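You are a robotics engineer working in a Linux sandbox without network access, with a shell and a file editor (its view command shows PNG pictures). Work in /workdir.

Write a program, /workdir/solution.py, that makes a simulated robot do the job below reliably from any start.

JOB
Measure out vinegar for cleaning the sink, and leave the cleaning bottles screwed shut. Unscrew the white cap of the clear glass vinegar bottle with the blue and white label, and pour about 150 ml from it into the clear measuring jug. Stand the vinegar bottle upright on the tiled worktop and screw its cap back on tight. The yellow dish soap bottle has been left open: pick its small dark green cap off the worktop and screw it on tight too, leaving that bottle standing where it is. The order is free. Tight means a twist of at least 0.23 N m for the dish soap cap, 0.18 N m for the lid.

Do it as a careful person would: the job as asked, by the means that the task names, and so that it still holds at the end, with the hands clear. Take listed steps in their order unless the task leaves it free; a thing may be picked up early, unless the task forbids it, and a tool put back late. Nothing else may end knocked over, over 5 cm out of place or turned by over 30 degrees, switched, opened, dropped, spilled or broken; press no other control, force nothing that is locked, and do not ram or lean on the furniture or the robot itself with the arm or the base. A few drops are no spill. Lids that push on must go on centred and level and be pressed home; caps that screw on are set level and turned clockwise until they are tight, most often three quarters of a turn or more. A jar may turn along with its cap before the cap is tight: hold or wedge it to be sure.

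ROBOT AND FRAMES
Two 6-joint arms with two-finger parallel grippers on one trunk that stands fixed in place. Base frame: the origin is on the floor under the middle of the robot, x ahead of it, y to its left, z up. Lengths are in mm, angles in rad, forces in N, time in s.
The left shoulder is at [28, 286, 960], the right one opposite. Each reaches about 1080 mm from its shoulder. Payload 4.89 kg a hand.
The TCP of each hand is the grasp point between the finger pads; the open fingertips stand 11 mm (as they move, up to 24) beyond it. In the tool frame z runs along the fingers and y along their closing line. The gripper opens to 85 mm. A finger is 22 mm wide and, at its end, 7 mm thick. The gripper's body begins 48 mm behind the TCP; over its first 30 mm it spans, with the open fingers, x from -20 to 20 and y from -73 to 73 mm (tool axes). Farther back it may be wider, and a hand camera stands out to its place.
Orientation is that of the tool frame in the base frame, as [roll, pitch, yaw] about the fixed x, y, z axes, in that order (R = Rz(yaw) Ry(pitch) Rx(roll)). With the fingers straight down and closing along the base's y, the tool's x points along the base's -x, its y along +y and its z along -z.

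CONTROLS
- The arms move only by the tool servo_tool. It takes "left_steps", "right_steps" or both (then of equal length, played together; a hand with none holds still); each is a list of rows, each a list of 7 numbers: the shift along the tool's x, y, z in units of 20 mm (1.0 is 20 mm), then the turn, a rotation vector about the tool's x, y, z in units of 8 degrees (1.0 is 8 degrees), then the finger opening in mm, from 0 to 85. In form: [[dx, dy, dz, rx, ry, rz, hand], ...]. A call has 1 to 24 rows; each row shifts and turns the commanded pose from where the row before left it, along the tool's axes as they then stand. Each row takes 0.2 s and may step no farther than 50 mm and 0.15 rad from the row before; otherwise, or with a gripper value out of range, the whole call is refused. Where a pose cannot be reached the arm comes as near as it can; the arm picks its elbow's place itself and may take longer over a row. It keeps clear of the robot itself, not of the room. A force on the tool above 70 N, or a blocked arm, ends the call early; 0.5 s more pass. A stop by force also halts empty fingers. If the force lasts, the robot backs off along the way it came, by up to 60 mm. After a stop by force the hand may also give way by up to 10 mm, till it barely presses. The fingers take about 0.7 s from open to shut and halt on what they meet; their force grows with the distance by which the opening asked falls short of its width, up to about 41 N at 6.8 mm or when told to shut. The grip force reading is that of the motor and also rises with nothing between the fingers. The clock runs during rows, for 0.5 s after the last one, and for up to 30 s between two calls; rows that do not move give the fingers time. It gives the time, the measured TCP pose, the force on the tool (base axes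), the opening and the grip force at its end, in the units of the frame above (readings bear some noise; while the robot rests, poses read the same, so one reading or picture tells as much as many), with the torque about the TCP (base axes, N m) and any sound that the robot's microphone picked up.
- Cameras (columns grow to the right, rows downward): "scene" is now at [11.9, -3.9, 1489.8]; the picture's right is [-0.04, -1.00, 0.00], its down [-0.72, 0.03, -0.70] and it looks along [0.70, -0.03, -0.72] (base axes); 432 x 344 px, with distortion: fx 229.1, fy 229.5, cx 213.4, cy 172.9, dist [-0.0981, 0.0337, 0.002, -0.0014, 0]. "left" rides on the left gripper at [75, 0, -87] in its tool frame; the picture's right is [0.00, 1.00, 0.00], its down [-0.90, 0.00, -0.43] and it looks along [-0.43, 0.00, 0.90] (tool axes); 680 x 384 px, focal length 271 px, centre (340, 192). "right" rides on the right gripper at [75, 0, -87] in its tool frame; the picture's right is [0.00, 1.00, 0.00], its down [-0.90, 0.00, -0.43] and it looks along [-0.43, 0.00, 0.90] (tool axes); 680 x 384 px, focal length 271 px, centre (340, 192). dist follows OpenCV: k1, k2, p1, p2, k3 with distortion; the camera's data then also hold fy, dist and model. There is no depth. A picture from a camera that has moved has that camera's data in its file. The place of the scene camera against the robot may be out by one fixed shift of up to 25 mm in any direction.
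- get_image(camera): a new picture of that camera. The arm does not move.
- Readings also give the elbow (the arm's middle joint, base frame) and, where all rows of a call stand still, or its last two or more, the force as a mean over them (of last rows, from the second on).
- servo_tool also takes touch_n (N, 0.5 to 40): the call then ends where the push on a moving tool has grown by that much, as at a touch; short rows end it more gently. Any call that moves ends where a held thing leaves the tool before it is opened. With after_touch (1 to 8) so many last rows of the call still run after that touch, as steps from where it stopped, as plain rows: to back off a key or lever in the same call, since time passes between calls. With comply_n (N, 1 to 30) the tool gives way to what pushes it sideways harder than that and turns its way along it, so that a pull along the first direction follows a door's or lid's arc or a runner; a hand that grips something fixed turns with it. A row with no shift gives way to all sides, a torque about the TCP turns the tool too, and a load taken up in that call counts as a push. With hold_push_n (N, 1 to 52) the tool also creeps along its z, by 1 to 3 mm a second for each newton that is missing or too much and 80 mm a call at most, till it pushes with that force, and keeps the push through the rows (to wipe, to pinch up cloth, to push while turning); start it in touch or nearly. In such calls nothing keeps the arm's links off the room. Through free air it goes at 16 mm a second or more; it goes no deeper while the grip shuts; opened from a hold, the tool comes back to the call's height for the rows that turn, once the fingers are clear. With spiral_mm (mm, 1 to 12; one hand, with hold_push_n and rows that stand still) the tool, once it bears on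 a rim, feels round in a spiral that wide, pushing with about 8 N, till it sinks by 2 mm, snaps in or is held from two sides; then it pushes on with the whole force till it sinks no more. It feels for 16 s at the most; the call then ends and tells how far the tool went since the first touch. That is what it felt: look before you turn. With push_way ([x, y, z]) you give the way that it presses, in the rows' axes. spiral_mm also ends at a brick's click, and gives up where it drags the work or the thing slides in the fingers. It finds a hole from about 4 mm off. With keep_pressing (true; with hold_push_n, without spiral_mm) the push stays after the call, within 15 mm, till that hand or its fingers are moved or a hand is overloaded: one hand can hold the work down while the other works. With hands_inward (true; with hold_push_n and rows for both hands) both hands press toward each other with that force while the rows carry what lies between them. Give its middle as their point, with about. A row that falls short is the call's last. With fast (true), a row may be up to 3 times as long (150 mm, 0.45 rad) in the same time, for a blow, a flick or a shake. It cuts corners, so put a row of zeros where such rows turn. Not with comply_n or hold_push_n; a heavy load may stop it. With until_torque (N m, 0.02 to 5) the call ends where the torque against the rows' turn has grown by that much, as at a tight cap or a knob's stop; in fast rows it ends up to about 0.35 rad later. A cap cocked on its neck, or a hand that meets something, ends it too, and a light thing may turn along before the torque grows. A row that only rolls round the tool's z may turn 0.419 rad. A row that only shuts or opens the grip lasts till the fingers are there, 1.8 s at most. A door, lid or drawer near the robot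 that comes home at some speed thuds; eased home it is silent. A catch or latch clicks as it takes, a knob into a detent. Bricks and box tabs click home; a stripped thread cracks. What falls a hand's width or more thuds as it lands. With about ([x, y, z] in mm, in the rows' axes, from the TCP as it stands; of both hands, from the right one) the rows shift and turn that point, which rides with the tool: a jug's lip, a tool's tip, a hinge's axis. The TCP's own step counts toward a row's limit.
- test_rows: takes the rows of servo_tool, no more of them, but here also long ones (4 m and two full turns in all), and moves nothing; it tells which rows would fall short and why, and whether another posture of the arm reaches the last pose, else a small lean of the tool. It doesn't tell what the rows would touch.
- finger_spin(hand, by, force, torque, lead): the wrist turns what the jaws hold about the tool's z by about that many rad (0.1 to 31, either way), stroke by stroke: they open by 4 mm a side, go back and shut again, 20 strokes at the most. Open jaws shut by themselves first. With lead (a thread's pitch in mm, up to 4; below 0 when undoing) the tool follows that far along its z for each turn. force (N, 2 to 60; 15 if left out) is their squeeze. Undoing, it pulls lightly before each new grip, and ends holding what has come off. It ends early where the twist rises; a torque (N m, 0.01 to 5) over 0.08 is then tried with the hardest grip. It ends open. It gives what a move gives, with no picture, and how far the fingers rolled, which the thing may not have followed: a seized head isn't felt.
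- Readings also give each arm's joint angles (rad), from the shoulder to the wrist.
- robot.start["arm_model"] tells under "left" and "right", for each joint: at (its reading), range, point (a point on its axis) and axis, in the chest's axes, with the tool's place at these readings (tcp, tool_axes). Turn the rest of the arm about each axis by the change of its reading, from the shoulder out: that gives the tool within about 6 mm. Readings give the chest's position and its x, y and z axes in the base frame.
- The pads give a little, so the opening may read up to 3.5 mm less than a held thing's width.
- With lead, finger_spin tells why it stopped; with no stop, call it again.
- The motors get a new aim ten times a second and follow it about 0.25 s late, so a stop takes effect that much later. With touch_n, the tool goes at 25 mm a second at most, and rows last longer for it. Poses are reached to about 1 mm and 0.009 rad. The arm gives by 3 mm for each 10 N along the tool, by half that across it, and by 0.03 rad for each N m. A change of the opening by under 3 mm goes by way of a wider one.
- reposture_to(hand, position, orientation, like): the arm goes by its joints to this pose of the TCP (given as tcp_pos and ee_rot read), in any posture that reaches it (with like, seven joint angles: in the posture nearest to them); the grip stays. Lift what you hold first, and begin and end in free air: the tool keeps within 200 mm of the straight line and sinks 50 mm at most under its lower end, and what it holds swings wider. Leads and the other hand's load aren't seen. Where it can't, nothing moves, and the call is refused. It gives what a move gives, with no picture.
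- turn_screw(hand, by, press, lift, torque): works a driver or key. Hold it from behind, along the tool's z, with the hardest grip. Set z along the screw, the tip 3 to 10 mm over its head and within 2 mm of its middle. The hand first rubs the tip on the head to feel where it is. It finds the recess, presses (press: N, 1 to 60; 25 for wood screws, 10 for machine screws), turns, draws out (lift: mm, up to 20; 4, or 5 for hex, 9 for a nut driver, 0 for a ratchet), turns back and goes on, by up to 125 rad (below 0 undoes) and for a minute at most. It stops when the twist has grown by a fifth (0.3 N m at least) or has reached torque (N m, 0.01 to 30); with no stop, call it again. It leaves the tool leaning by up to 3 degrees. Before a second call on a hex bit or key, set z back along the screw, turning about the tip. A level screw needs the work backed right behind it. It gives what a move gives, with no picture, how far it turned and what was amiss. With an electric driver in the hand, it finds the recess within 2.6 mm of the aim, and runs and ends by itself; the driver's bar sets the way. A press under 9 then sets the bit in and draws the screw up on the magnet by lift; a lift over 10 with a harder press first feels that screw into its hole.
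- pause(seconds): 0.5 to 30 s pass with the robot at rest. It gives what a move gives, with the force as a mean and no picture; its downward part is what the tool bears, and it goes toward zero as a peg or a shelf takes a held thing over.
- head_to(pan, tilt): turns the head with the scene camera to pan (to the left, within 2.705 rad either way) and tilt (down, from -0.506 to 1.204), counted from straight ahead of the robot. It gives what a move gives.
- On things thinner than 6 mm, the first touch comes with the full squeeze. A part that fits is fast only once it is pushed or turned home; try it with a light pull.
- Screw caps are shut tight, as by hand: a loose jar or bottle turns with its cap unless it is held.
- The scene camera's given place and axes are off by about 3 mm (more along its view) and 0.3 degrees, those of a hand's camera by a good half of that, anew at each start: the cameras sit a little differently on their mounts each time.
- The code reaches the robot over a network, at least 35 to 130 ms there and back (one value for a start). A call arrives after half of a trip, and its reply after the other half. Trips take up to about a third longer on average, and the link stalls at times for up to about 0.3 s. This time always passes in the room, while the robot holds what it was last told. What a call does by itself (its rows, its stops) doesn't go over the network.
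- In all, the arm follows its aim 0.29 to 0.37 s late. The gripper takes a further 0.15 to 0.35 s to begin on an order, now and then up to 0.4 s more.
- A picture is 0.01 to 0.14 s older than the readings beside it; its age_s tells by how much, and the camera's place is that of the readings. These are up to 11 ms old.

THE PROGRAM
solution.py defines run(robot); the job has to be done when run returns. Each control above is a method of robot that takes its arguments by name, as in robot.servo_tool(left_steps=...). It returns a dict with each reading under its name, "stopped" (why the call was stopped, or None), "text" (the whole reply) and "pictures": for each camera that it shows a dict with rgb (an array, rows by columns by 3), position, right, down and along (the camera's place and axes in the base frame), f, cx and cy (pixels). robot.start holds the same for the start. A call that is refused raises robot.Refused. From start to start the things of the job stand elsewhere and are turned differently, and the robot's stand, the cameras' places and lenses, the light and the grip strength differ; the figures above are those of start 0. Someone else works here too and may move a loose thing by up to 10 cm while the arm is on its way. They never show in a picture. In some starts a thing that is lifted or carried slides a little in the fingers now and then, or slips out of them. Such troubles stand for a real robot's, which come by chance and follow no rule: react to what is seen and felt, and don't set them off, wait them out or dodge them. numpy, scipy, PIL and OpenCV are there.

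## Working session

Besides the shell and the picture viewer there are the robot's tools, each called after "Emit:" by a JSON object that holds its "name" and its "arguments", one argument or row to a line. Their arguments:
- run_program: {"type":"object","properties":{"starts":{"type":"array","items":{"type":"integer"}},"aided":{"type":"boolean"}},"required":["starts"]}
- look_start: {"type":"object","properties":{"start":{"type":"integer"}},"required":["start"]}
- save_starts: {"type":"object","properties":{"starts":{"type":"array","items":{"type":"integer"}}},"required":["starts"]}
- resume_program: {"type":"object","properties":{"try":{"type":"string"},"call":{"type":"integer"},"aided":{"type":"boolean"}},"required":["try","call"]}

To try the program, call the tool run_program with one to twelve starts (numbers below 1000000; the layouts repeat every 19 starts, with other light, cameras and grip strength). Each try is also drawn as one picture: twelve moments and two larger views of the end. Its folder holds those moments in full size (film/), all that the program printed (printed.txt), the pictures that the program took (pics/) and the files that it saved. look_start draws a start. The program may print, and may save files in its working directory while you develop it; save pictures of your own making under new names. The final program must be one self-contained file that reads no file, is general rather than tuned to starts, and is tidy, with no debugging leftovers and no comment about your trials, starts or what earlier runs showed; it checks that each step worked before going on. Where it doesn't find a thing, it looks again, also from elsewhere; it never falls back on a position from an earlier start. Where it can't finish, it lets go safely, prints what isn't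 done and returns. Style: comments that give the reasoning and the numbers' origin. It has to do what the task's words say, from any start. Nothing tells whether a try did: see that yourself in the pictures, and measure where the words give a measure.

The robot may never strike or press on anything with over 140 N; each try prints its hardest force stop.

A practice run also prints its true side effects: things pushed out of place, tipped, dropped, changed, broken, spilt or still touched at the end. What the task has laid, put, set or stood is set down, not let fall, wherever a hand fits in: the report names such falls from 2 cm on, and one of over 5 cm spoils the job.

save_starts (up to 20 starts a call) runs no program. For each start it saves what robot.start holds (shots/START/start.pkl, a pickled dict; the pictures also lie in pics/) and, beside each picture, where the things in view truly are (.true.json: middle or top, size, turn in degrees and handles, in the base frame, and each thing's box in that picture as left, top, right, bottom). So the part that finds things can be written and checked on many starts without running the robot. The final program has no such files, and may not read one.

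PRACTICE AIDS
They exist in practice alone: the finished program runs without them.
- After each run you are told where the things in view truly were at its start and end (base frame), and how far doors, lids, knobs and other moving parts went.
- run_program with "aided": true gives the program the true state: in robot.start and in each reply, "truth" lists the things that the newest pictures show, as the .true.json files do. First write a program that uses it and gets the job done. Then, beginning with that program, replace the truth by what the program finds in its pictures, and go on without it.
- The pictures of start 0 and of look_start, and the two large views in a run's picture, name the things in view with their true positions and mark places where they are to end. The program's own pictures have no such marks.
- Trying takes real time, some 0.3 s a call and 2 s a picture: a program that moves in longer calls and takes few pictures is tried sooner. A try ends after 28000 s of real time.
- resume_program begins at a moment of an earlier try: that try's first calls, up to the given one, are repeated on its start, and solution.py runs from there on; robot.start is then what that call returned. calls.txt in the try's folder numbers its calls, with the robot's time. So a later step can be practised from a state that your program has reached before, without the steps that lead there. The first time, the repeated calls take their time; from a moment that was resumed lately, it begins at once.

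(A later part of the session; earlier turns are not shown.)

Emit:
{"name": "run_program", "arguments": {
  "starts": [105,112,113,114,115,116,117,118,124,127,128,130]
}}

```text
start 105: the program ran to its end; ended at 553 s after 160 calls; force stops 0; side effects: none; picture: runs/019_start105/film.png
truly, at the start (base frame, mm): vinegar bottle middle [590.0, 83.0, 1019.0], turned 8.0 degrees; measuring jug middle [547.0, -364.0, 975.0], turned 78.0 degrees; tiled worktop top [820.0, -30.0, 903.0], turned -90.0 degrees; dish soap bottle middle [725.0, 143.0, 996.0], turned -78.0 degrees; lid middle [590.0, 83.0, 1130.0], turned 8.0 degrees; dish soap cap middle [530.0, 200.0, 911.0], turned -90.0 degrees
truly, at the end (base frame, mm): vinegar bottle middle [543.0, 44.0, 1019.0], turned 8.0 degrees; measuring jug middle [547.0, -364.0, 975.0], turned 78.0 degrees; tiled worktop top [820.0, -30.0, 903.0], turned -90.0 degrees; dish soap bottle middle [725.0, 143.0, 996.0], turned -78.0 degrees; kettle lid middle [846.0, 544.0, 1118.0], turned to -0.0 degrees (shut 0.0, open 82.0); kettle switch middle [772.0, 462.0, 941.0], turned to 0.0 degrees (shut 0.0, open 14.0); lid middle [543.0, 44.0, 1131.0], turned 41.0 degrees; dish soap cap middle [725.0, 143.0, 1084.0], turned 157.0 degrees; kettle middle [855.0, 517.0, 1017.0], turned -70.0 degrees; kettle base middle [844.0, 547.0, 914.0], turned -70.0 degrees
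truly, parts that move: kettle lid turns from 0 (shut) to 82 (open) degrees: -0 at the start, -0 to -0 on the way, -0 at the end; kettle switch turns from 0 (shut) to 14 (open) degrees: 0 at the start, 0 to 0 on the way, 0 at the end; food waste caddy lid turns from 0 (shut) to 108 (open) degrees: -0 at the start, -0 to -0 on the way, -0 at the end

start 112: the program ran to its end; ended at 534 s after 162 calls; force stops 0; side effects: none; picture: runs/019_start112/film.png
truly, at the start (base frame, mm): vinegar bottle middle [596.0, 52.0, 1019.0], turned -77.0 degrees; measuring jug middle [535.0, -188.0, 975.0], turned 142.0 degrees; tiled worktop top [770.0, -30.0, 903.0], turned -90.0 degrees; dish soap bottle middle [622.0, 214.0, 996.0], turned 171.0 degrees; lid middle [596.0, 52.0, 1130.0], turned -77.0 degrees; dish soap cap middle [480.0, 200.0, 911.0], turned -90.0 degrees
truly, at the end (base frame, mm): vinegar bottle middle [599.0, 52.0, 1019.0], turned -60.0 degrees; measuring jug middle [535.0, -188.0, 975.0], turned 142.0 degrees; tiled worktop top [770.0, -30.0, 903.0], turned -90.0 degrees; dish soap bottle middle [622.0, 214.0, 996.0], turned 170.0 degrees; dish soap cap middle [622.0, 214.0, 1084.0], turned 161.0 degrees; kettle lid middle [796.0, 544.0, 1118.0], turned to -0.0 degrees (shut 0.0, open 82.0); kettle switch middle [722.0, 462.0, 941.0], turned to 0.0 degrees (shut 0.0, open 14.0); kettle middle [805.0, 517.0, 1017.0], turned -70.0 degrees; lid middle [599.0, 52.0, 1131.0], turned -38.0 degrees; kettle base middle [794.0, 547.0, 914.0], turned -70.0 degrees
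truly, parts that move: kettle lid turns from 0 (shut) to 82 (open) degrees: -0 at the start, -0 to -0 on the way, -0 at the end; kettle switch turns from 0 (shut) to 14 (open) degrees: 0 at the start, 0 to 0 on the way, 0 at the end; food waste caddy lid turns from 0 (shut) to 108 (open) degrees: -0 at the start, -0 to -0 on the way, -0 at the end

start 113: the program ran to its end; ended at 698 s after 183 calls; force stops 0; side effects: none; picture: runs/019_start113/film.png
truly, at the start (base frame, mm): vinegar bottle middle [633.0, 171.0, 1019.0], turned -3.0 degrees; measuring jug middle [540.0, -132.0, 975.0], turned 25.0 degrees; tiled worktop top [820.0, 20.0, 903.0], turned -90.0 degrees; dish soap bottle middle [755.0, 200.0, 996.0], turned 148.0 degrees; lid middle [633.0, 171.0, 1130.0], turned -3.0 degrees; dish soap cap middle [530.0, 250.0, 911.0], turned -90.0 degrees
truly, at the end (base frame, mm): vinegar bottle middle [642.0, 323.0, 1019.0], turned 37.0 degrees; measuring jug middle [540.0, -132.0, 975.0], turned 25.0 degrees; tiled worktop top [820.0, 20.0, 903.0], turned -90.0 degrees; dish soap bottle middle [757.0, 198.0, 996.0], turned 146.0 degrees; lid middle [642.0, 323.0, 1131.0], turned 52.0 degrees; kettle lid middle [846.0, 594.0, 1118.0], turned to -0.0 degrees (shut 0.0, open 82.0); kettle switch middle [772.0, 512.0, 941.0], turned to 0.0 degrees (shut 0.0, open 14.0); dish soap cap middle [757.0, 198.0, 1084.0], turned 155.0 degrees; kettle middle [855.0, 567.0, 1017.0], turned -70.0 degrees; kettle base middle [844.0, 597.0, 914.0], turned -70.0 degrees
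truly, parts that move: kettle lid turns from 0 (shut) to 82 (open) degrees: -0 at the start, -0 to -0 on the way, -0 at the end; kettle switch turns from 0 (shut) to 14 (open) degrees: 0 at the start, 0 to 0 on the way, 0 at the end; food waste caddy lid turns from 0 (shut) to 108 (open) degrees: -0 at the start, -0 to -0 on the way, -0 at the end; left low cupboard door turns from 0 (shut) to 108 (open) degrees: 0 at the start, 0 to 0 on the way, 0 at the end

start 114: the program ran to its end; ended at 643 s after 169 calls; force stops 0; side effects: none; picture: runs/019_start114/film.png
truly, at the start (base frame, mm): vinegar bottle middle [594.0, -32.0, 1019.0], turned -110.0 degrees; measuring jug middle [591.0, -341.0, 975.0], turned -105.0 degrees; tiled worktop top [820.0, -30.0, 903.0], turned -90.0 degrees; dish soap bottle middle [751.0, 108.0, 996.0], turned 129.0 degrees; lid middle [594.0, -32.0, 1130.0], turned -110.0 degrees; dish soap cap middle [530.0, 200.0, 911.0], turned -90.0 degrees
truly, at the end (base frame, mm): vinegar bottle middle [576.0, -128.0, 1019.0], turned -109.0 degrees; measuring jug middle [591.0, -341.0, 975.0], turned -105.0 degrees; tiled worktop top [820.0, -30.0, 903.0], turned -90.0 degrees; dish soap bottle middle [751.0, 104.0, 996.0], turned 126.0 degrees; lid middle [576.0, -128.0, 1131.0], turned -74.0 degrees; kettle lid middle [846.0, 544.0, 1118.0], turned to -0.0 degrees (shut 0.0, open 82.0); kettle switch middle [772.0, 462.0, 941.0], turned to 0.0 degrees (shut 0.0, open 14.0); kettle middle [855.0, 517.0, 1017.0], turned -70.0 degrees; dish soap cap middle [751.0, 104.0, 1084.0], turned 154.0 degrees; kettle base middle [844.0, 547.0, 914.0], turned -70.0 degrees
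truly, parts that move: kettle switch turns from 0 (shut) to 14 (open) degrees: 0 at the start, 0 to 0 on the way, 0 at the end; food waste caddy lid turns from 0 (shut) to 108 (open) degrees: -0 at the start, -0 to -0 on the way, -0 at the end; kettle lid turns from 0 (shut) to 82 (open) degrees: -0 at the start, -0 to -0 on the way, -0 at the end; top drawer slides from 0 (shut) to 640 (open) mm: 0 at the start, 0 to 0 on the way, 0 at the end; food waste caddy handle turns from -94 (shut) to 94 (open) degrees: -94 at the start, -94 to -94 on the way, -94 at the end

start 115: the program ran to its end; ended at 555 s after 161 calls; force stops 0; side effects: none; picture: runs/019_start115/film.png
truly, at the start (base frame, mm): vinegar bottle middle [610.0, 113.0, 1019.0], turned 57.0 degrees; measuring jug middle [560.0, -277.0, 975.0], turned -135.0 degrees; tiled worktop top [820.0, 20.0, 903.0], turned -90.0 degrees; dish soap bottle middle [761.0, 279.0, 996.0], turned -14.0 degrees; lid middle [610.0, 113.0, 1130.0], turned 57.0 degrees; dish soap cap middle [530.0, 250.0, 911.0], turned -90.0 degrees
truly, at the end (base frame, mm): vinegar bottle middle [539.0, 78.0, 1019.0], turned 56.0 degrees; measuring jug middle [560.0, -277.0, 975.0], turned -135.0 degrees; tiled worktop top [820.0, 20.0, 903.0], turned -90.0 degrees; dish soap bottle middle [762.0, 279.0, 996.0], turned -14.0 degrees; kettle lid middle [846.0, 594.0, 1118.0], turned to -0.0 degrees (shut 0.0, open 82.0); dish soap cap middle [762.0, 279.0, 1084.0], turned 165.0 degrees; kettle switch middle [772.0, 512.0, 941.0], turned to 0.0 degrees (shut 0.0, open 14.0); kettle middle [855.0, 567.0, 1017.0], turned -70.0 degrees; lid middle [539.0, 78.0, 1131.0], turned 92.0 degrees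; kettle base middle [844.0, 597.0, 914.0], turned -70.0 degrees
truly, parts that move: kettle lid turns from 0 (shut) to 82 (open) degrees: -0 at the start, -0 to -0 on the way, -0 at the end; kettle switch turns from 0 (shut) to 14 (open) degrees: 0 at the start, 0 to 0 on the way, 0 at the end; food waste caddy lid turns from 0 (shut) to 108 (open) degrees: -0 at the start, -0 to -0 on the way, -0 at the end

start 116: the program ran to its end; ended at 567 s after 163 calls; force stops 0; side effects: none; picture: runs/019_start116/film.png
truly, at the start (base frame, mm): vinegar bottle middle [634.0, 34.0, 1019.0], turned 138.0 degrees; measuring jug middle [580.0, -200.0, 975.0], turned -157.0 degrees; tiled worktop top [870.0, -30.0, 903.0], turned -90.0 degrees; dish soap bottle middle [660.0, 335.0, 996.0], turned 101.0 degrees; lid middle [634.0, 34.0, 1130.0], turned 138.0 degrees; dish soap cap middle [580.0, 200.0, 911.0], turned -90.0 degrees
truly, at the end (base frame, mm): vinegar bottle middle [638.0, 35.0, 1019.0], turned 155.0 degrees; measuring jug middle [580.0, -200.0, 975.0], turned -157.0 degrees; tiled worktop top [870.0, -30.0, 903.0], turned -90.0 degrees; dish soap bottle middle [662.0, 332.0, 996.0], turned 101.0 degrees; dish soap cap middle [662.0, 332.0, 1084.0], turned 173.0 degrees; kettle lid middle [896.0, 544.0, 1118.0], turned to -0.0 degrees (shut 0.0, open 82.0); kettle switch middle [822.0, 462.0, 941.0], turned to 0.0 degrees (shut 0.0, open 14.0); lid middle [638.0, 35.0, 1131.0], turned 178.0 degrees; kettle middle [905.0, 517.0, 1017.0], turned -70.0 degrees; kettle base middle [894.0, 547.0, 914.0], turned -70.0 degrees
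truly, parts that move: kettle lid turns from 0 (shut) to 82 (open) degrees: -0 at the start, -0 to -0 on the way, -0 at the end; kettle switch turns from 0 (shut) to 14 (open) degrees: 0 at the start, 0 to 0 on the way, 0 at the end; food waste caddy lid turns from 0 (shut) to 108 (open) degrees: -0 at the start, -0 to -0 on the way, -0 at the end

start 117: the program ran to its end; ended at 567 s after 163 calls; force stops 0; side effects: none; picture: runs/019_start117/film.png
truly, at the start (base frame, mm): vinegar bottle middle [508.0, -66.0, 1019.0], turned -142.0 degrees; measuring jug middle [490.0, -277.0, 975.0], turned 74.0 degrees; tiled worktop top [770.0, -80.0, 903.0], turned -90.0 degrees; dish soap bottle middle [612.0, 56.0, 996.0], turned -141.0 degrees; lid middle [508.0, -66.0, 1130.0], turned -142.0 degrees; dish soap cap middle [480.0, 150.0, 911.0], turned -90.0 degrees
truly, at the end (base frame, mm): vinegar bottle middle [593.0, 252.0, 1019.0], turned -144.0 degrees; measuring jug middle [490.0, -277.0, 975.0], turned 74.0 degrees; tiled worktop top [770.0, -80.0, 903.0], turned -90.0 degrees; dish soap bottle middle [611.0, 59.0, 996.0], turned -140.0 degrees; lid middle [593.0, 252.0, 1131.0], turned -15.0 degrees; kettle lid middle [796.0, 494.0, 1118.0], turned to -0.0 degrees (shut 0.0, open 82.0); kettle switch middle [722.0, 412.0, 941.0], turned to 0.0 degrees (shut 0.0, open 14.0); dish soap cap middle [611.0, 59.0, 1084.0], turned 153.0 degrees; kettle middle [805.0, 467.0, 1017.0], turned -70.0 degrees; kettle base middle [794.0, 497.0, 914.0], turned -70.0 degrees
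truly, parts that move: kettle switch turns from 0 (shut) to 14 (open) degrees: 0 at the start, 0 to 0 on the way, 0 at the end; kettle lid turns from 0 (shut) to 82 (open) degrees: -0 at the start, -0 to -0 on the way, -0 at the end; left low cupboard door turns from 0 (shut) to 108 (open) degrees: 0 at the start, 0 to 0 on the way, 0 at the end; food waste caddy lid turns from 0 (shut) to 108 (open) degrees: -0 at the start, -0 to -0 on the way, -0 at the end

start 118: the program ran to its end; ended at 567 s after 158 calls; force stops 0; side effects: none; picture: runs/019_start118/film.png
truly, at the start (base frame, mm): vinegar bottle middle [600.0, -49.0, 1019.0], turned 29.0 degrees; measuring jug middle [575.0, -340.0, 975.0], turned 67.0 degrees; tiled worktop top [820.0, -30.0, 903.0], turned -90.0 degrees; dish soap bottle middle [719.0, 195.0, 996.0], turned 125.0 degrees; lid middle [600.0, -49.0, 1130.0], turned 29.0 degrees; dish soap cap middle [530.0, 200.0, 911.0], turned -90.0 degrees
truly, at the end (base frame, mm): vinegar bottle middle [601.0, -49.0, 1019.0], turned 30.0 degrees; measuring jug middle [575.0, -340.0, 975.0], turned 67.0 degrees; tiled worktop top [820.0, -30.0, 903.0], turned -90.0 degrees; dish soap bottle middle [719.0, 195.0, 996.0], turned 124.0 degrees; kettle lid middle [846.0, 544.0, 1118.0], turned to -0.0 degrees (shut 0.0, open 82.0); dish soap cap middle [719.0, 195.0, 1084.0], turned 160.0 degrees; lid middle [601.0, -49.0, 1131.0], turned 70.0 degrees; kettle switch middle [772.0, 462.0, 941.0], turned to 0.0 degrees (shut 0.0, open 14.0); kettle middle [855.0, 517.0, 1017.0], turned -70.0 degrees; kettle base middle [844.0, 547.0, 914.0], turned -70.0 degrees
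truly, parts that move: kettle switch turns from 0 (shut) to 14 (open) degrees: 0 at the start, 0 to 0 on the way, 0 at the end; kettle lid turns from 0 (shut) to 82 (open) degrees: -0 at the start, -0 to -0 on the way, -0 at the end; food waste caddy lid turns from 0 (shut) to 108 (open) degrees: -0 at the start, -0 to -0 on the way, -0 at the end

start 124: the program ran to its end; ended at 573 s after 159 calls; force stops 0; side effects: none; picture: runs/019_start124/film.png
truly, at the start (base frame, mm): vinegar bottle middle [590.0, 83.0, 1019.0], turned 8.0 degrees; measuring jug middle [547.0, -364.0, 975.0], turned 78.0 degrees; tiled worktop top [820.0, -30.0, 903.0], turned -90.0 degrees; dish soap bottle middle [725.0, 143.0, 996.0], turned -78.0 degrees; lid middle [590.0, 83.0, 1130.0], turned 8.0 degrees
truly, at the end (base frame, mm): vinegar bottle middle [542.0, 44.0, 1019.0], turned 6.0 degrees; measuring jug middle [547.0, -364.0, 975.0], turned 78.0 degrees; tiled worktop top [820.0, -30.0, 903.0], turned -90.0 degrees; dish soap bottle middle [726.0, 143.0, 996.0], turned -78.0 degrees; kettle lid middle [846.0, 544.0, 1118.0], turned to -0.0 degrees (shut 0.0, open 82.0); kettle switch middle [772.0, 462.0, 941.0], turned to 0.0 degrees (shut 0.0, open 14.0); lid middle [542.0, 44.0, 1131.0], turned 42.0 degrees; dish soap cap middle [726.0, 143.0, 1084.0], turned 157.0 degrees; kettle middle [855.0, 517.0, 1017.0], turned -70.0 degrees; kettle base middle [844.0, 547.0, 914.0], turned -70.0 degrees
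truly, parts that move: kettle lid turns from 0 (shut) to 82 (open) degrees: -0 at the start, -0 to -0 on the way, -0 at the end; kettle switch turns from 0 (shut) to 14 (open) degrees: 0 at the start, 0 to 0 on the way, 0 at the end; food waste caddy lid turns from 0 (shut) to 108 (open) degrees: -0 at the start, -0 to -0 on the way, -0 at the end

start 127: the program ran to its end; ended at 648 s after 161 calls; force stops 0; side effects: none; picture: runs/019_start127/film.png
truly, at the start (base frame, mm): vinegar bottle middle [655.0, -17.0, 1019.0], turned -113.0 degrees; measuring jug middle [545.0, -449.0, 975.0], turned -178.0 degrees; tiled worktop top [820.0, -30.0, 903.0], turned -90.0 degrees; dish soap bottle middle [763.0, 228.0, 996.0], turned 169.0 degrees; dish soap cap middle [530.0, 200.0, 911.0], turned -90.0 degrees; lid middle [655.0, -17.0, 1130.0], turned -113.0 degrees
truly, at the end (base frame, mm): vinegar bottle middle [657.0, -17.0, 1019.0], turned -113.0 degrees; measuring jug middle [545.0, -449.0, 975.0], turned -178.0 degrees; tiled worktop top [820.0, -30.0, 903.0], turned -90.0 degrees; dish soap bottle middle [763.0, 228.0, 996.0], turned 169.0 degrees; kettle lid middle [846.0, 544.0, 1118.0], turned to -0.0 degrees (shut 0.0, open 82.0); dish soap cap middle [763.0, 228.0, 1084.0], turned 162.0 degrees; kettle switch middle [772.0, 462.0, 941.0], turned to 0.0 degrees (shut 0.0, open 14.0); kettle middle [855.0, 517.0, 1017.0], turned -70.0 degrees; lid middle [657.0, -17.0, 1131.0], turned -72.0 degrees; kettle base middle [844.0, 547.0, 914.0], turned -70.0 degrees
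truly, parts that move: food waste caddy lid turns from 0 (shut) to 108 (open) degrees: -0 at the start, -0 to -0 on the way, -0 at the end; kettle switch turns from 0 (shut) to 14 (open) degrees: 0 at the start, 0 to 0 on the way, 0 at the end; top drawer slides from 0 (shut) to 640 (open) mm: 0 at the start, 0 to 0 on the way, 0 at the end; kettle lid turns from 0 (shut) to 82 (open) degrees: -0 at the start, -0 to -0 on the way, -0 at the end

start 128: the program ran to its end; ended at 579 s after 160 calls; force stops 0; side effects: none; picture: runs/019_start128/film.png
truly, at the start (base frame, mm): vinegar bottle middle [524.0, -10.0, 1019.0], turned -97.0 degrees; measuring jug middle [547.0, -460.0, 975.0], turned -165.0 degrees; tiled worktop top [770.0, -30.0, 903.0], turned -90.0 degrees; dish soap bottle middle [690.0, 146.0, 996.0], turned -46.0 degrees; lid middle [524.0, -10.0, 1130.0], turned -97.0 degrees; dish soap cap middle [480.0, 200.0, 911.0], turned -90.0 degrees
truly, at the end (base frame, mm): vinegar bottle middle [487.0, -28.0, 1019.0], turned -99.0 degrees; measuring jug middle [547.0, -460.0, 975.0], turned -165.0 degrees; tiled worktop top [770.0, -30.0, 903.0], turned -90.0 degrees; dish soap bottle middle [692.0, 145.0, 996.0], turned -48.0 degrees; lid middle [487.0, -28.0, 1131.0], turned -61.0 degrees; kettle lid middle [796.0, 544.0, 1118.0], turned to -0.0 degrees (shut 0.0, open 82.0); kettle switch middle [722.0, 462.0, 941.0], turned to 0.0 degrees (shut 0.0, open 14.0); dish soap cap middle [692.0, 145.0, 1084.0], turned 156.0 degrees; kettle middle [805.0, 517.0, 1017.0], turned -70.0 degrees; kettle base middle [794.0, 547.0, 914.0], turned -70.0 degrees
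truly, parts that move: kettle switch turns from 0 (shut) to 14 (open) degrees: 0 at the start, 0 to 0 on the way, 0 at the end; kettle lid turns from 0 (shut) to 82 (open) degrees: -0 at the start, -0 to -0 on the way, -0 at the end; food waste caddy lid turns from 0 (shut) to 108 (open) degrees: -0 at the start, -0 to -0 on the way, -0 at the end; top drawer slides from 0 (shut) to 640 (open) mm: 0 at the start, 0 to 0 on the way, 0 at the end

start 130: the program ran to its end; ended at 619 s after 183 calls; force stops 0; side effects: none; picture: runs/019_start130/film.png
truly, at the start (base frame, mm): vinegar bottle middle [566.0, 63.0, 1019.0], turned 41.0 degrees; measuring jug middle [581.0, -78.0, 975.0], turned -13.0 degrees; tiled worktop top [820.0, 20.0, 903.0], turned -90.0 degrees; dish soap bottle middle [680.0, 346.0, 996.0], turned -13.0 degrees; lid middle [566.0, 63.0, 1130.0], turned 41.0 degrees; dish soap cap middle [530.0, 250.0, 911.0], turned -90.0 degrees
truly, at the end (base frame, mm): vinegar bottle middle [541.0, 431.0, 1019.0], turned 91.0 degrees; measuring jug middle [581.0, -78.0, 975.0], turned -13.0 degrees; tiled worktop top [820.0, 20.0, 903.0], turned -90.0 degrees; dish soap bottle middle [683.0, 345.0, 996.0], turned -14.0 degrees; lid middle [541.0, 431.0, 1131.0], turned -7.0 degrees; dish soap cap middle [683.0, 345.0, 1084.0], turned 168.0 degrees; kettle lid middle [846.0, 594.0, 1118.0], turned to -0.0 degrees (shut 0.0, open 82.0); kettle switch middle [772.0, 512.0, 941.0], turned to 0.0 degrees (shut 0.0, open 14.0); kettle middle [855.0, 567.0, 1017.0], turned -70.0 degrees; kettle base middle [844.0, 597.0, 914.0], turned -70.0 degrees
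truly, parts that move: kettle lid turns from 0 (shut) to 82 (open) degrees: -0 at the start, -0 to -0 on the way, -0 at the end; kettle switch turns from 0 (shut) to 14 (open) degrees: 0 at the start, 0 to 0 on the way, 0 at the end; food waste caddy lid turns from 0 (shut) to 108 (open) degrees: -0 at the start, -0 to -0 on the way, -0 at the end
```

```bash
cd /workdir; for r in runs/019_start1*; do echo $r $(grep 'weigh' $r/printed.txt | grep -v Poured | awk '{printf "%s:%s ", $3,$4}'); grep -E 'Trouble|SHIFTED|False 0.* \[|reach,|blocked|Poured' $r/printed.txt | cut -c1-150; done; echo; for k in 'reach ' 'sunk' ; do grep -h "   $k" runs/019_start*/printed.txt runs/015_start*/printed.txt | sed 's/None//' | tr -s ' ' | tr '\n' ';'; echo; done
```

```text
runs/019_start105 0.0:0 82.0:6 84.0:7 86.0:10 88.0:57 89.9:123 90.4:140 90.6:156 90.6:156
Poured 156 ml by weight. All done.
runs/019_start112 0.0:0 82.0:-7 84.0:8 86.0:23 88.0:54 89.9:132 90.3:148 90.3:143
Poured 143 ml by weight. All done.
runs/019_start113 0.0:0 82.0:4 84.0:-1 86.0:13 88.0:52 90.0:138 90.2:147 90.2:135 90.2:143 90.2:140 90.4:146 90.4:139
Poured 139 ml by weight. All done.
runs/019_start114 0.0:0 82.0:3 84.0:5 86.0:19 88.0:70 89.6:131 90.0:132 90.4:143 90.5:144 90.7:161 90.7:158
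Poured 158 ml by weight. All done.
runs/019_start115 0.0:0 82.0:-21 84.0:-2 86.0:4 88.0:43 90.1:141 90.3:144 90.5:153 90.5:150
Poured 150 ml by weight. All done.
runs/019_start116 0.0:0 81.6:24 83.6:5 85.6:16 87.6:60 89.4:126 89.9:136 90.2:157 90.2:161
Poured 161 ml by weight. All done.
runs/019_start117 0.0:0 82.0:-10 84.0:0 86.0:13 88.0:61 89.8:125 90.3:143 90.4:146 90.4:144
Poured 144 ml by weight. All done.
runs/019_start118 0.0:0 82.0:6 84.0:-4 86.0:19 88.0:61 89.8:138 90.0:133 90.4:148 90.4:148
Poured 148 ml by weight. All done.
runs/019_start124 0.0:0 82.0:2 84.0:-10 86.0:18 88.0:54 89.9:137 90.2:143 90.3:146 90.3:146
Poured 146 ml by weight. All done.
runs/019_start127 0.0:0 82.0:4 84.0:4 86.0:35 88.3:99 89.3:129 89.7:144 89.9:142 90.0:140 90.2:149 90.2:143
Poured 143 ml by weight. All done.
runs/019_start128 0.0:0 82.0:-3 84.0:2 86.0:3 88.0:61 89.8:119 90.4:141 90.6:145 90.7:158 90.7:158
Poured 158 ml by weight. All done.
runs/019_start130 0.0:0 82.0:5 84.0:-7 86.0:18 88.0:66 89.7:138 89.9:138 90.2:151 90.2:152
Trouble: the right arm cannot reach there
Poured 152 ml by weight. All done.

 reach 21.0 0.6 ; reach 22.0 0.72 ; reach 21.0 0.46 ; reach 24.0 0.54 ; reach 25.5 0.47 ; reach 26.0 0.63 ; reach 20.0 0.48 ; reach 21.0 0.51 ; reach 22.5 0.59 ; reach 23.5 0.72 ; reach 22.0 0.55 ; reach 24.0 0.58 ; reach 24.0 0.58 ; reach 25.0 0.65 ; reach 21.0 0.57 ; reach 23.5 0.61 ; reach 21.5 0.63 ; reach 23.0 0.71 ; reach 24.5 0.53 ; reach 24.5 0.55 ; reach 24.5 0.59 ; reach 25.0 0.64 ; reach 19.0 0.6 ; reach 23.5 0.68 ; reach 22.0 0.53 ; reach 23.0 0.49 ; reach 23.0 0.54 ; reach 25.0 0.61 ; reach 20.5 0.57 ; reach 23.5 0.62 ; reach 22.0 0.4 ; reach 23.5 0.65 ; reach 22.5 0.36 ; reach 19.5 0.51 ; reach 21.0 0.5 ; reach 24.5 0.64 ; reach 23.5 0.57 ; reach 23.0 0.64 ; reach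 21.0 0.53 ; reach 21.5 0.54 ; reach 24.5 0.65 ; reach 27.0 0.74 ; reach 22.5 0.59 ; reach 25.5 0.67 ; reach 22.5 0.58 ; reach 25.0 0.65 ;
 sunk 9.5 [-1.8 0.1]; sunk 9.8 [-0.6 0.5]; sunk 7.6 [ 0.3 -1.1]; sunk 8.5 [-0.1 0.1]; sunk 11.0 [ 1.1 -0.6]; sunk 10.5 [ 0.1 -0. ]; sunk 6.4 [ 1.8 -3. ]; sunk 5.4 [ 1. -1.1]; sunk 9.1 [-0.6 -0.6]; sunk 8.0 [1.2 0.4]; sunk 8.3 [-1.3 -0. ]; sunk 8.6 [-0.4 0.5]; sunk 9.6 [-0.5 1. ]; sunk 9.7 [-0.8 0.2]; sunk 7.1 [ 0.5 -0.9]; sunk 7.2 [ 0.6 -0.2]; sunk 7.9 [-0.2 -0.8]; sunk 7.6 [-0.1 0.2]; sunk 11.2 [-0.8 -0. ]; sunk 9.0 [0.4 0. ]; sunk 10.5 [-0.9 -0.6]; sunk 10.0 [0.2 0.6]; sunk 6.0 [ 2.7 -0.9]; sunk 7.8 [ 0.3 -0.5]; sunk 8.5 [ 1. -2.8]; sunk 7.8 [ 2.1 -0.3]; sunk 9.3 [-2.2 -0.1]; sunk 8.9 [-0.2 0.3]; sunk 8.3 [ 0.2 -0.2]; sunk 8.5 [-0.1 0.6]; sunk 9.1 [ 1.9 -0.4]; sunk 8.0 [-0.4 0.1]; sunk 7.5 [ 0.7 -4.2]; sunk 7.8 [ 0.2 -0.2]; sunk 7.9 [ 1.2 -2.1]; sunk 7.0 [0.9 0.2]; sunk 8.5 [ 0.1 -1.2]; sunk 7.0 [1.3 0.8]; sunk 7.3 [ 2.5 -2.3]; sunk 6.4 [0.9 0.3]; sunk 10.2 [-0.2 0.5]; sunk 10.0 [-0.1 0.4]; sunk 8.8 [ 0.5 -0.5]; sunk 9.5 [-1. 1.3]; sunk 9.0 [ 4.2 -0.9]; sunk 9.2 [-1.1 -0.6];
```

View /workdir/runs/019_start130/film.png

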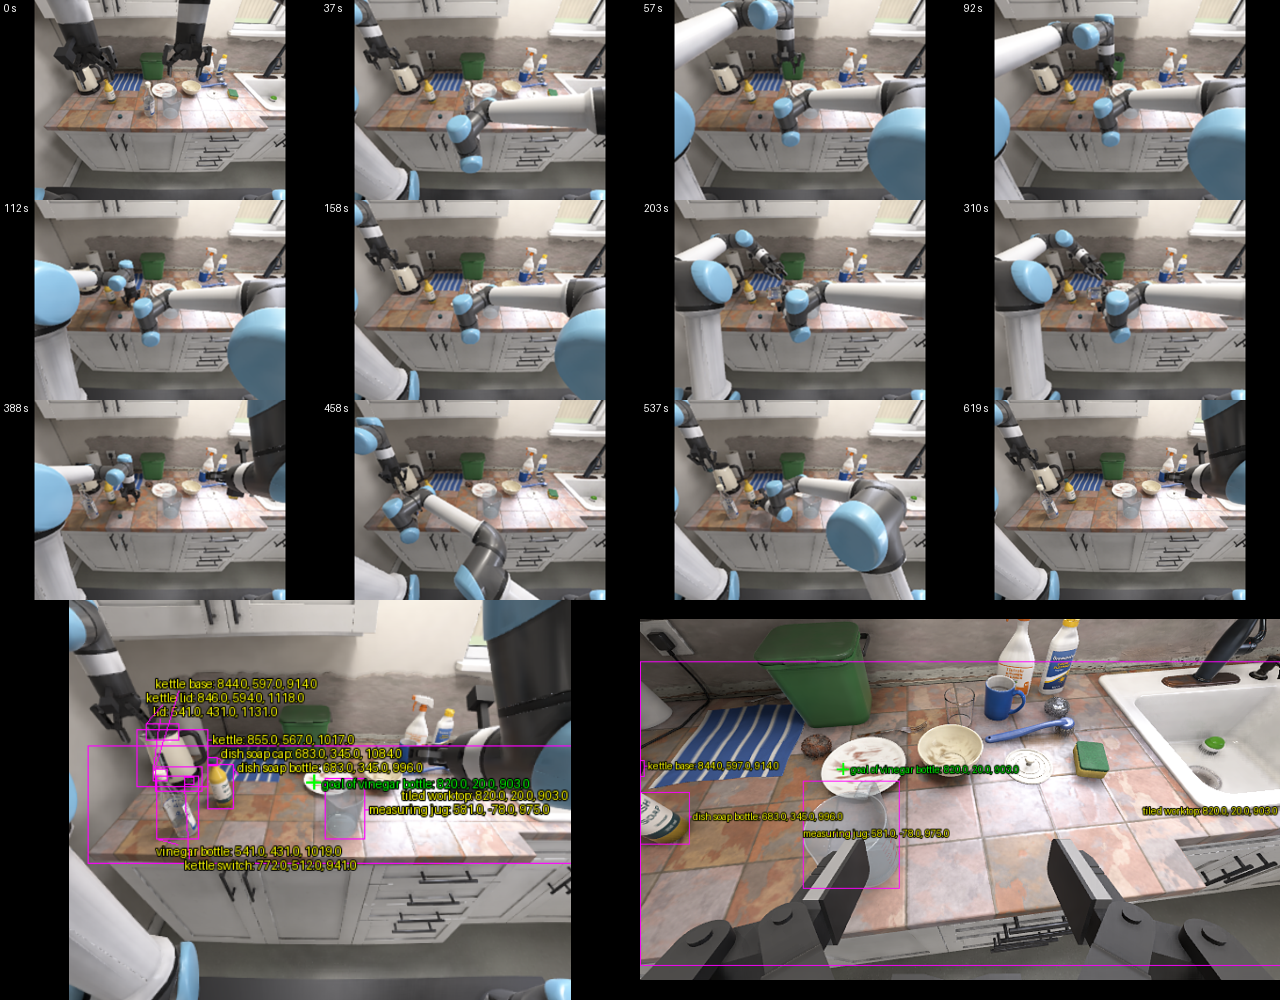

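```bash
cd /workdir; grep -v '^\s*$' runs/019_start130/printed.txt | cut -c1-160 | sed -n 1,200p | grep -n -B14 -A12 Trouble; grep -v '^\s*$' runs/019_start114/printed.txt | cut -c1-160 | tail -32
```

```text
42-   grasp vinegar bottle [[56.   76.92  0.5   0.2 ]]
43-   loc 94 vinegar bottle 1 True 0.45 [538.  428.9]  
44-   loc 97 vinegar bottle 1 True 0.48 [538.  429.4]  
45-== 104 424.8 seat_cap
46-   top vinegar bottle True [[539.2, 430.7], [539.9, 430.7]]  [[0.58, 0.55], [0.32, 0.39]]
47-   reach 19.0 0.6 None
48-   >> 112 441.0 servo_tool ['stopped in row 3 (left hand): the force on the tool changed by as much as was asked; the commanded p']
49-   >> 115 453.1 servo_tool ['the left tool went since the first touch: [2.3, -1.2, -11.4]', 'stopped in row 8 (left hand): it sank and bears again, or is held f
50-   sunk 6.0 [ 2.7 -0.9]
51-== 115 453.1 tighten_cap
52-   >> 117 461.2 servo_tool ['stopped in row 15 (left hand): the torque grew by the amount asked; the commanded pose is now the me']
53-   >> 118 474.1 finger_spin ['fingers rolled: 0.157', 'strokes: 2', 'stopped: the twist at the wrist rose to the torque asked for']
54-   roll -1.96 47.5
55-   top vinegar bottle False [[540.8, 428.7]]  [[0.1], [0.55]]
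56:Trouble: the right arm cannot reach there
57-== 122 478.7 recover
58-== 132 502.9 lay_down
59-== 132 502.9 pick_up_dish soap cap
60-   loc 134 green cap 1 True 0.68 [529.5 250.5]  
61-   loc 136 green cap 1 True 0.71 [530.  250.5]  
62-   hollow False 0.12 None
63-== 143 523.3 hold_dish soap bottle
64-   grasp dish soap bottle [[50.66 49.16  0.8   0.2 ]]
65-   loc 146 dish soap bottle 1 True 0.67 [679. 345.]  
66-   loc 149 dish soap bottle 1 True 0.7 [679.  345.5]  
67-== 156 551.8 seat_cap
68-   top dish soap bottle True [[681.4, 345.6], [682.4, 345.4]]  [[0.66, 0.64], [0.18, 0.19]]
   reach 20.0 0.48 None
   >> 101 464.4 servo_tool ['stopped in row 4 (left hand): the force on the tool changed by as much as was asked; the commanded p']
   >> 104 482.4 servo_tool ['the left tool went since the first touch: [2.0, -4.1, -11.4]', 'stopped in row 8 (left hand): it sank and bears again, or is held f
   sunk 6.4 [ 1.8 -3. ]
== 104 482.4 tighten_cap
   >> 106 490.5 servo_tool ['stopped in row 15 (left hand): the torque grew by the amount asked; the commanded pose is now the me']
   >> 107 503.9 finger_spin ['fingers rolled: 0.14', 'strokes: 2', 'stopped: the twist at the wrist rose to the torque asked for']
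   roll -1.963 47.1
   top vinegar bottle False [[575.7, -129.8]]  [[0.09], [0.57]]
== 119 526.8 lay_down
== 119 526.8 pick_up_dish soap cap
   loc 121 green cap 1 True 0.66 [529.  200.5]  
   loc 123 green cap 1 True 0.69 [529. 201.]  
   hollow False 0.09 None
== 130 547.1 hold_dish soap bottle
   grasp dish soap bottle [[45.73 48.73 -0.1   0.2 ]]
   loc 133 dish soap bottle 1 True 0.69 [749.5 107.5]  
   loc 136 dish soap bottle 1 True 0.71 [749.5 107. ]  
== 143 573.6 seat_cap
   top dish soap bottle True [[750.0, 105.6], [751.6, 104.8]]  [[0.64, 0.65], [0.15, 0.14]]
   reach 21.0 0.51 None
   >> 150 590.6 servo_tool ['stopped in row 5 (left hand): the force on the tool changed by as much as was asked; the commanded p']
   sunk 5.4 [ 1.  -1.1]
== 151 593.0 tighten_cap
   >> 153 601.0 servo_tool ['stopped in row 15 (left hand): the torque grew by the amount asked; the commanded pose is now the me']
   >> 154 615.0 finger_spin ['fingers rolled: 0.122', 'strokes: 2', 'stopped: the twist at the wrist rose to the torque asked for']
   roll -1.913 40.9
   top dish soap bottle False [[750.8, 104.7]]  [[0.03], [0.67]]
== 166 638.6 recover
== 168 641.0 lay_down
Poured 158 ml by weight. All done.
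cpu 22 calls 169 time 643.4
```

```bash
cd /workdir; cat > solution.py <<'EOF'
def run(robot):
    for i in range(2):
        r = robot.servo_tool(left_steps=[[0]*7]*8, hold_push_n=8, spiral_mm=6)
        print(r['time_s'], r['stopped'], r['left_tcp_pos'], r['left_ft_force'], r['right_tcp_pos'], [l for l in r['text'].split('\n') if 'went' in l])
    print(robot.start['time_s'], robot.start['left_tcp_pos'], robot.start['right_tcp_pos'])
EOF
```

```text
(no output)
```

Emit:
{"name": "resume_program", "arguments": {
  "try": "019_start114",
  "call": 151
}}

```text
start 114: the program ran to its end; ended at 625 s after 2 calls; force stops 0; side effects: dish soap is still touched; dish soap/cap is still touched; picture: runs/020_start114/film.png
truly, at the start (base frame, mm): vinegar bottle middle [594.0, -32.0, 1019.0], turned -110.0 degrees; measuring jug middle [591.0, -341.0, 975.0], turned -105.0 degrees; tiled worktop top [820.0, -30.0, 903.0], turned -90.0 degrees; dish soap bottle middle [751.0, 108.0, 996.0], turned 129.0 degrees; lid middle [594.0, -32.0, 1130.0], turned -110.0 degrees; dish soap cap middle [530.0, 200.0, 911.0], turned -90.0 degrees
truly, at the end (base frame, mm): vinegar bottle middle [576.0, -128.0, 1019.0], turned -109.0 degrees; measuring jug middle [591.0, -341.0, 975.0], turned -105.0 degrees; tiled worktop top [820.0, -30.0, 903.0], turned -90.0 degrees; dish soap bottle middle [754.0, 102.0, 997.0], turned 124.0 degrees; dish soap cap middle [755.0, 99.0, 1088.0], turned 61.0 degrees; worn rusty scourer middle [895.0, 40.0, 920.0], turned -50.0 degrees; side plate middle [810.0, -90.0, 913.0], turned -90.0 degrees; dish cloth middle [969.0, 259.0, 904.0], its own corners [[811.0, 415.0, 904.0], [814.0, 112.0, 905.0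], [1118.0, 109.0, 904.0], [1115.0, 411.0, 906.0]], 100% lying open; food waste caddy lid middle [1064.0, 10.0, 1098.0], turned to -0.0 degrees (shut 0.0, open 108.0); food waste caddy middle [1065.0, 10.0, 997.0], turned -90.0 degrees; fork middle [945.0, -150.0, 914.0], turned -88.0 degrees; cereal bowl middle [800.0, -300.0, 937.0], turned -90.0 degrees; food waste caddy handle middle [1159.0, 10.0, 1056.0], turned to -94.0 degrees (shut -94.0, open 94.0); teaspoon middle [1153.0, 250.0, 910.0], turned -88.0 degrees; kettle middle [855.0, 517.0, 1017.0], turned -70.0 degrees
truly, parts that move: kettle switch turns from 0 (shut) to 14 (open) degrees: 0 at the start, 0 to 0 on the way, 0 at the end; food waste caddy lid turns from 0 (shut) to 108 (open) degrees: -0 at the start, -0 to -0 on the way, -0 at the end; top drawer slides from 0 (shut) to 640 (open) mm: 0 at the start, 0 to 0 on the way, 0 at the end; food waste caddy handle turns from -94 (shut) to 94 (open) degrees: -94 at the start, -94 to -94 on the way, -94 at the end
609.9 None [749.1, 107.8, 1105.3] [0.8, -6.5, 8.3] [749.1, 106.4, 987.6] ['the left tool went since the first touch: [-2.8, 3.7, 0.5]']
625.3 None [756.0, 98.0, 1105.0] [-1.5, 9.3, 7.8] [752.3, 102.0, 987.5] ['the left tool went since the first touch: [7.0, -9.9, 0.0]']
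593.0 [751.8, 104.2, 1104.6] [750.6, 104.8, 986.8]
```

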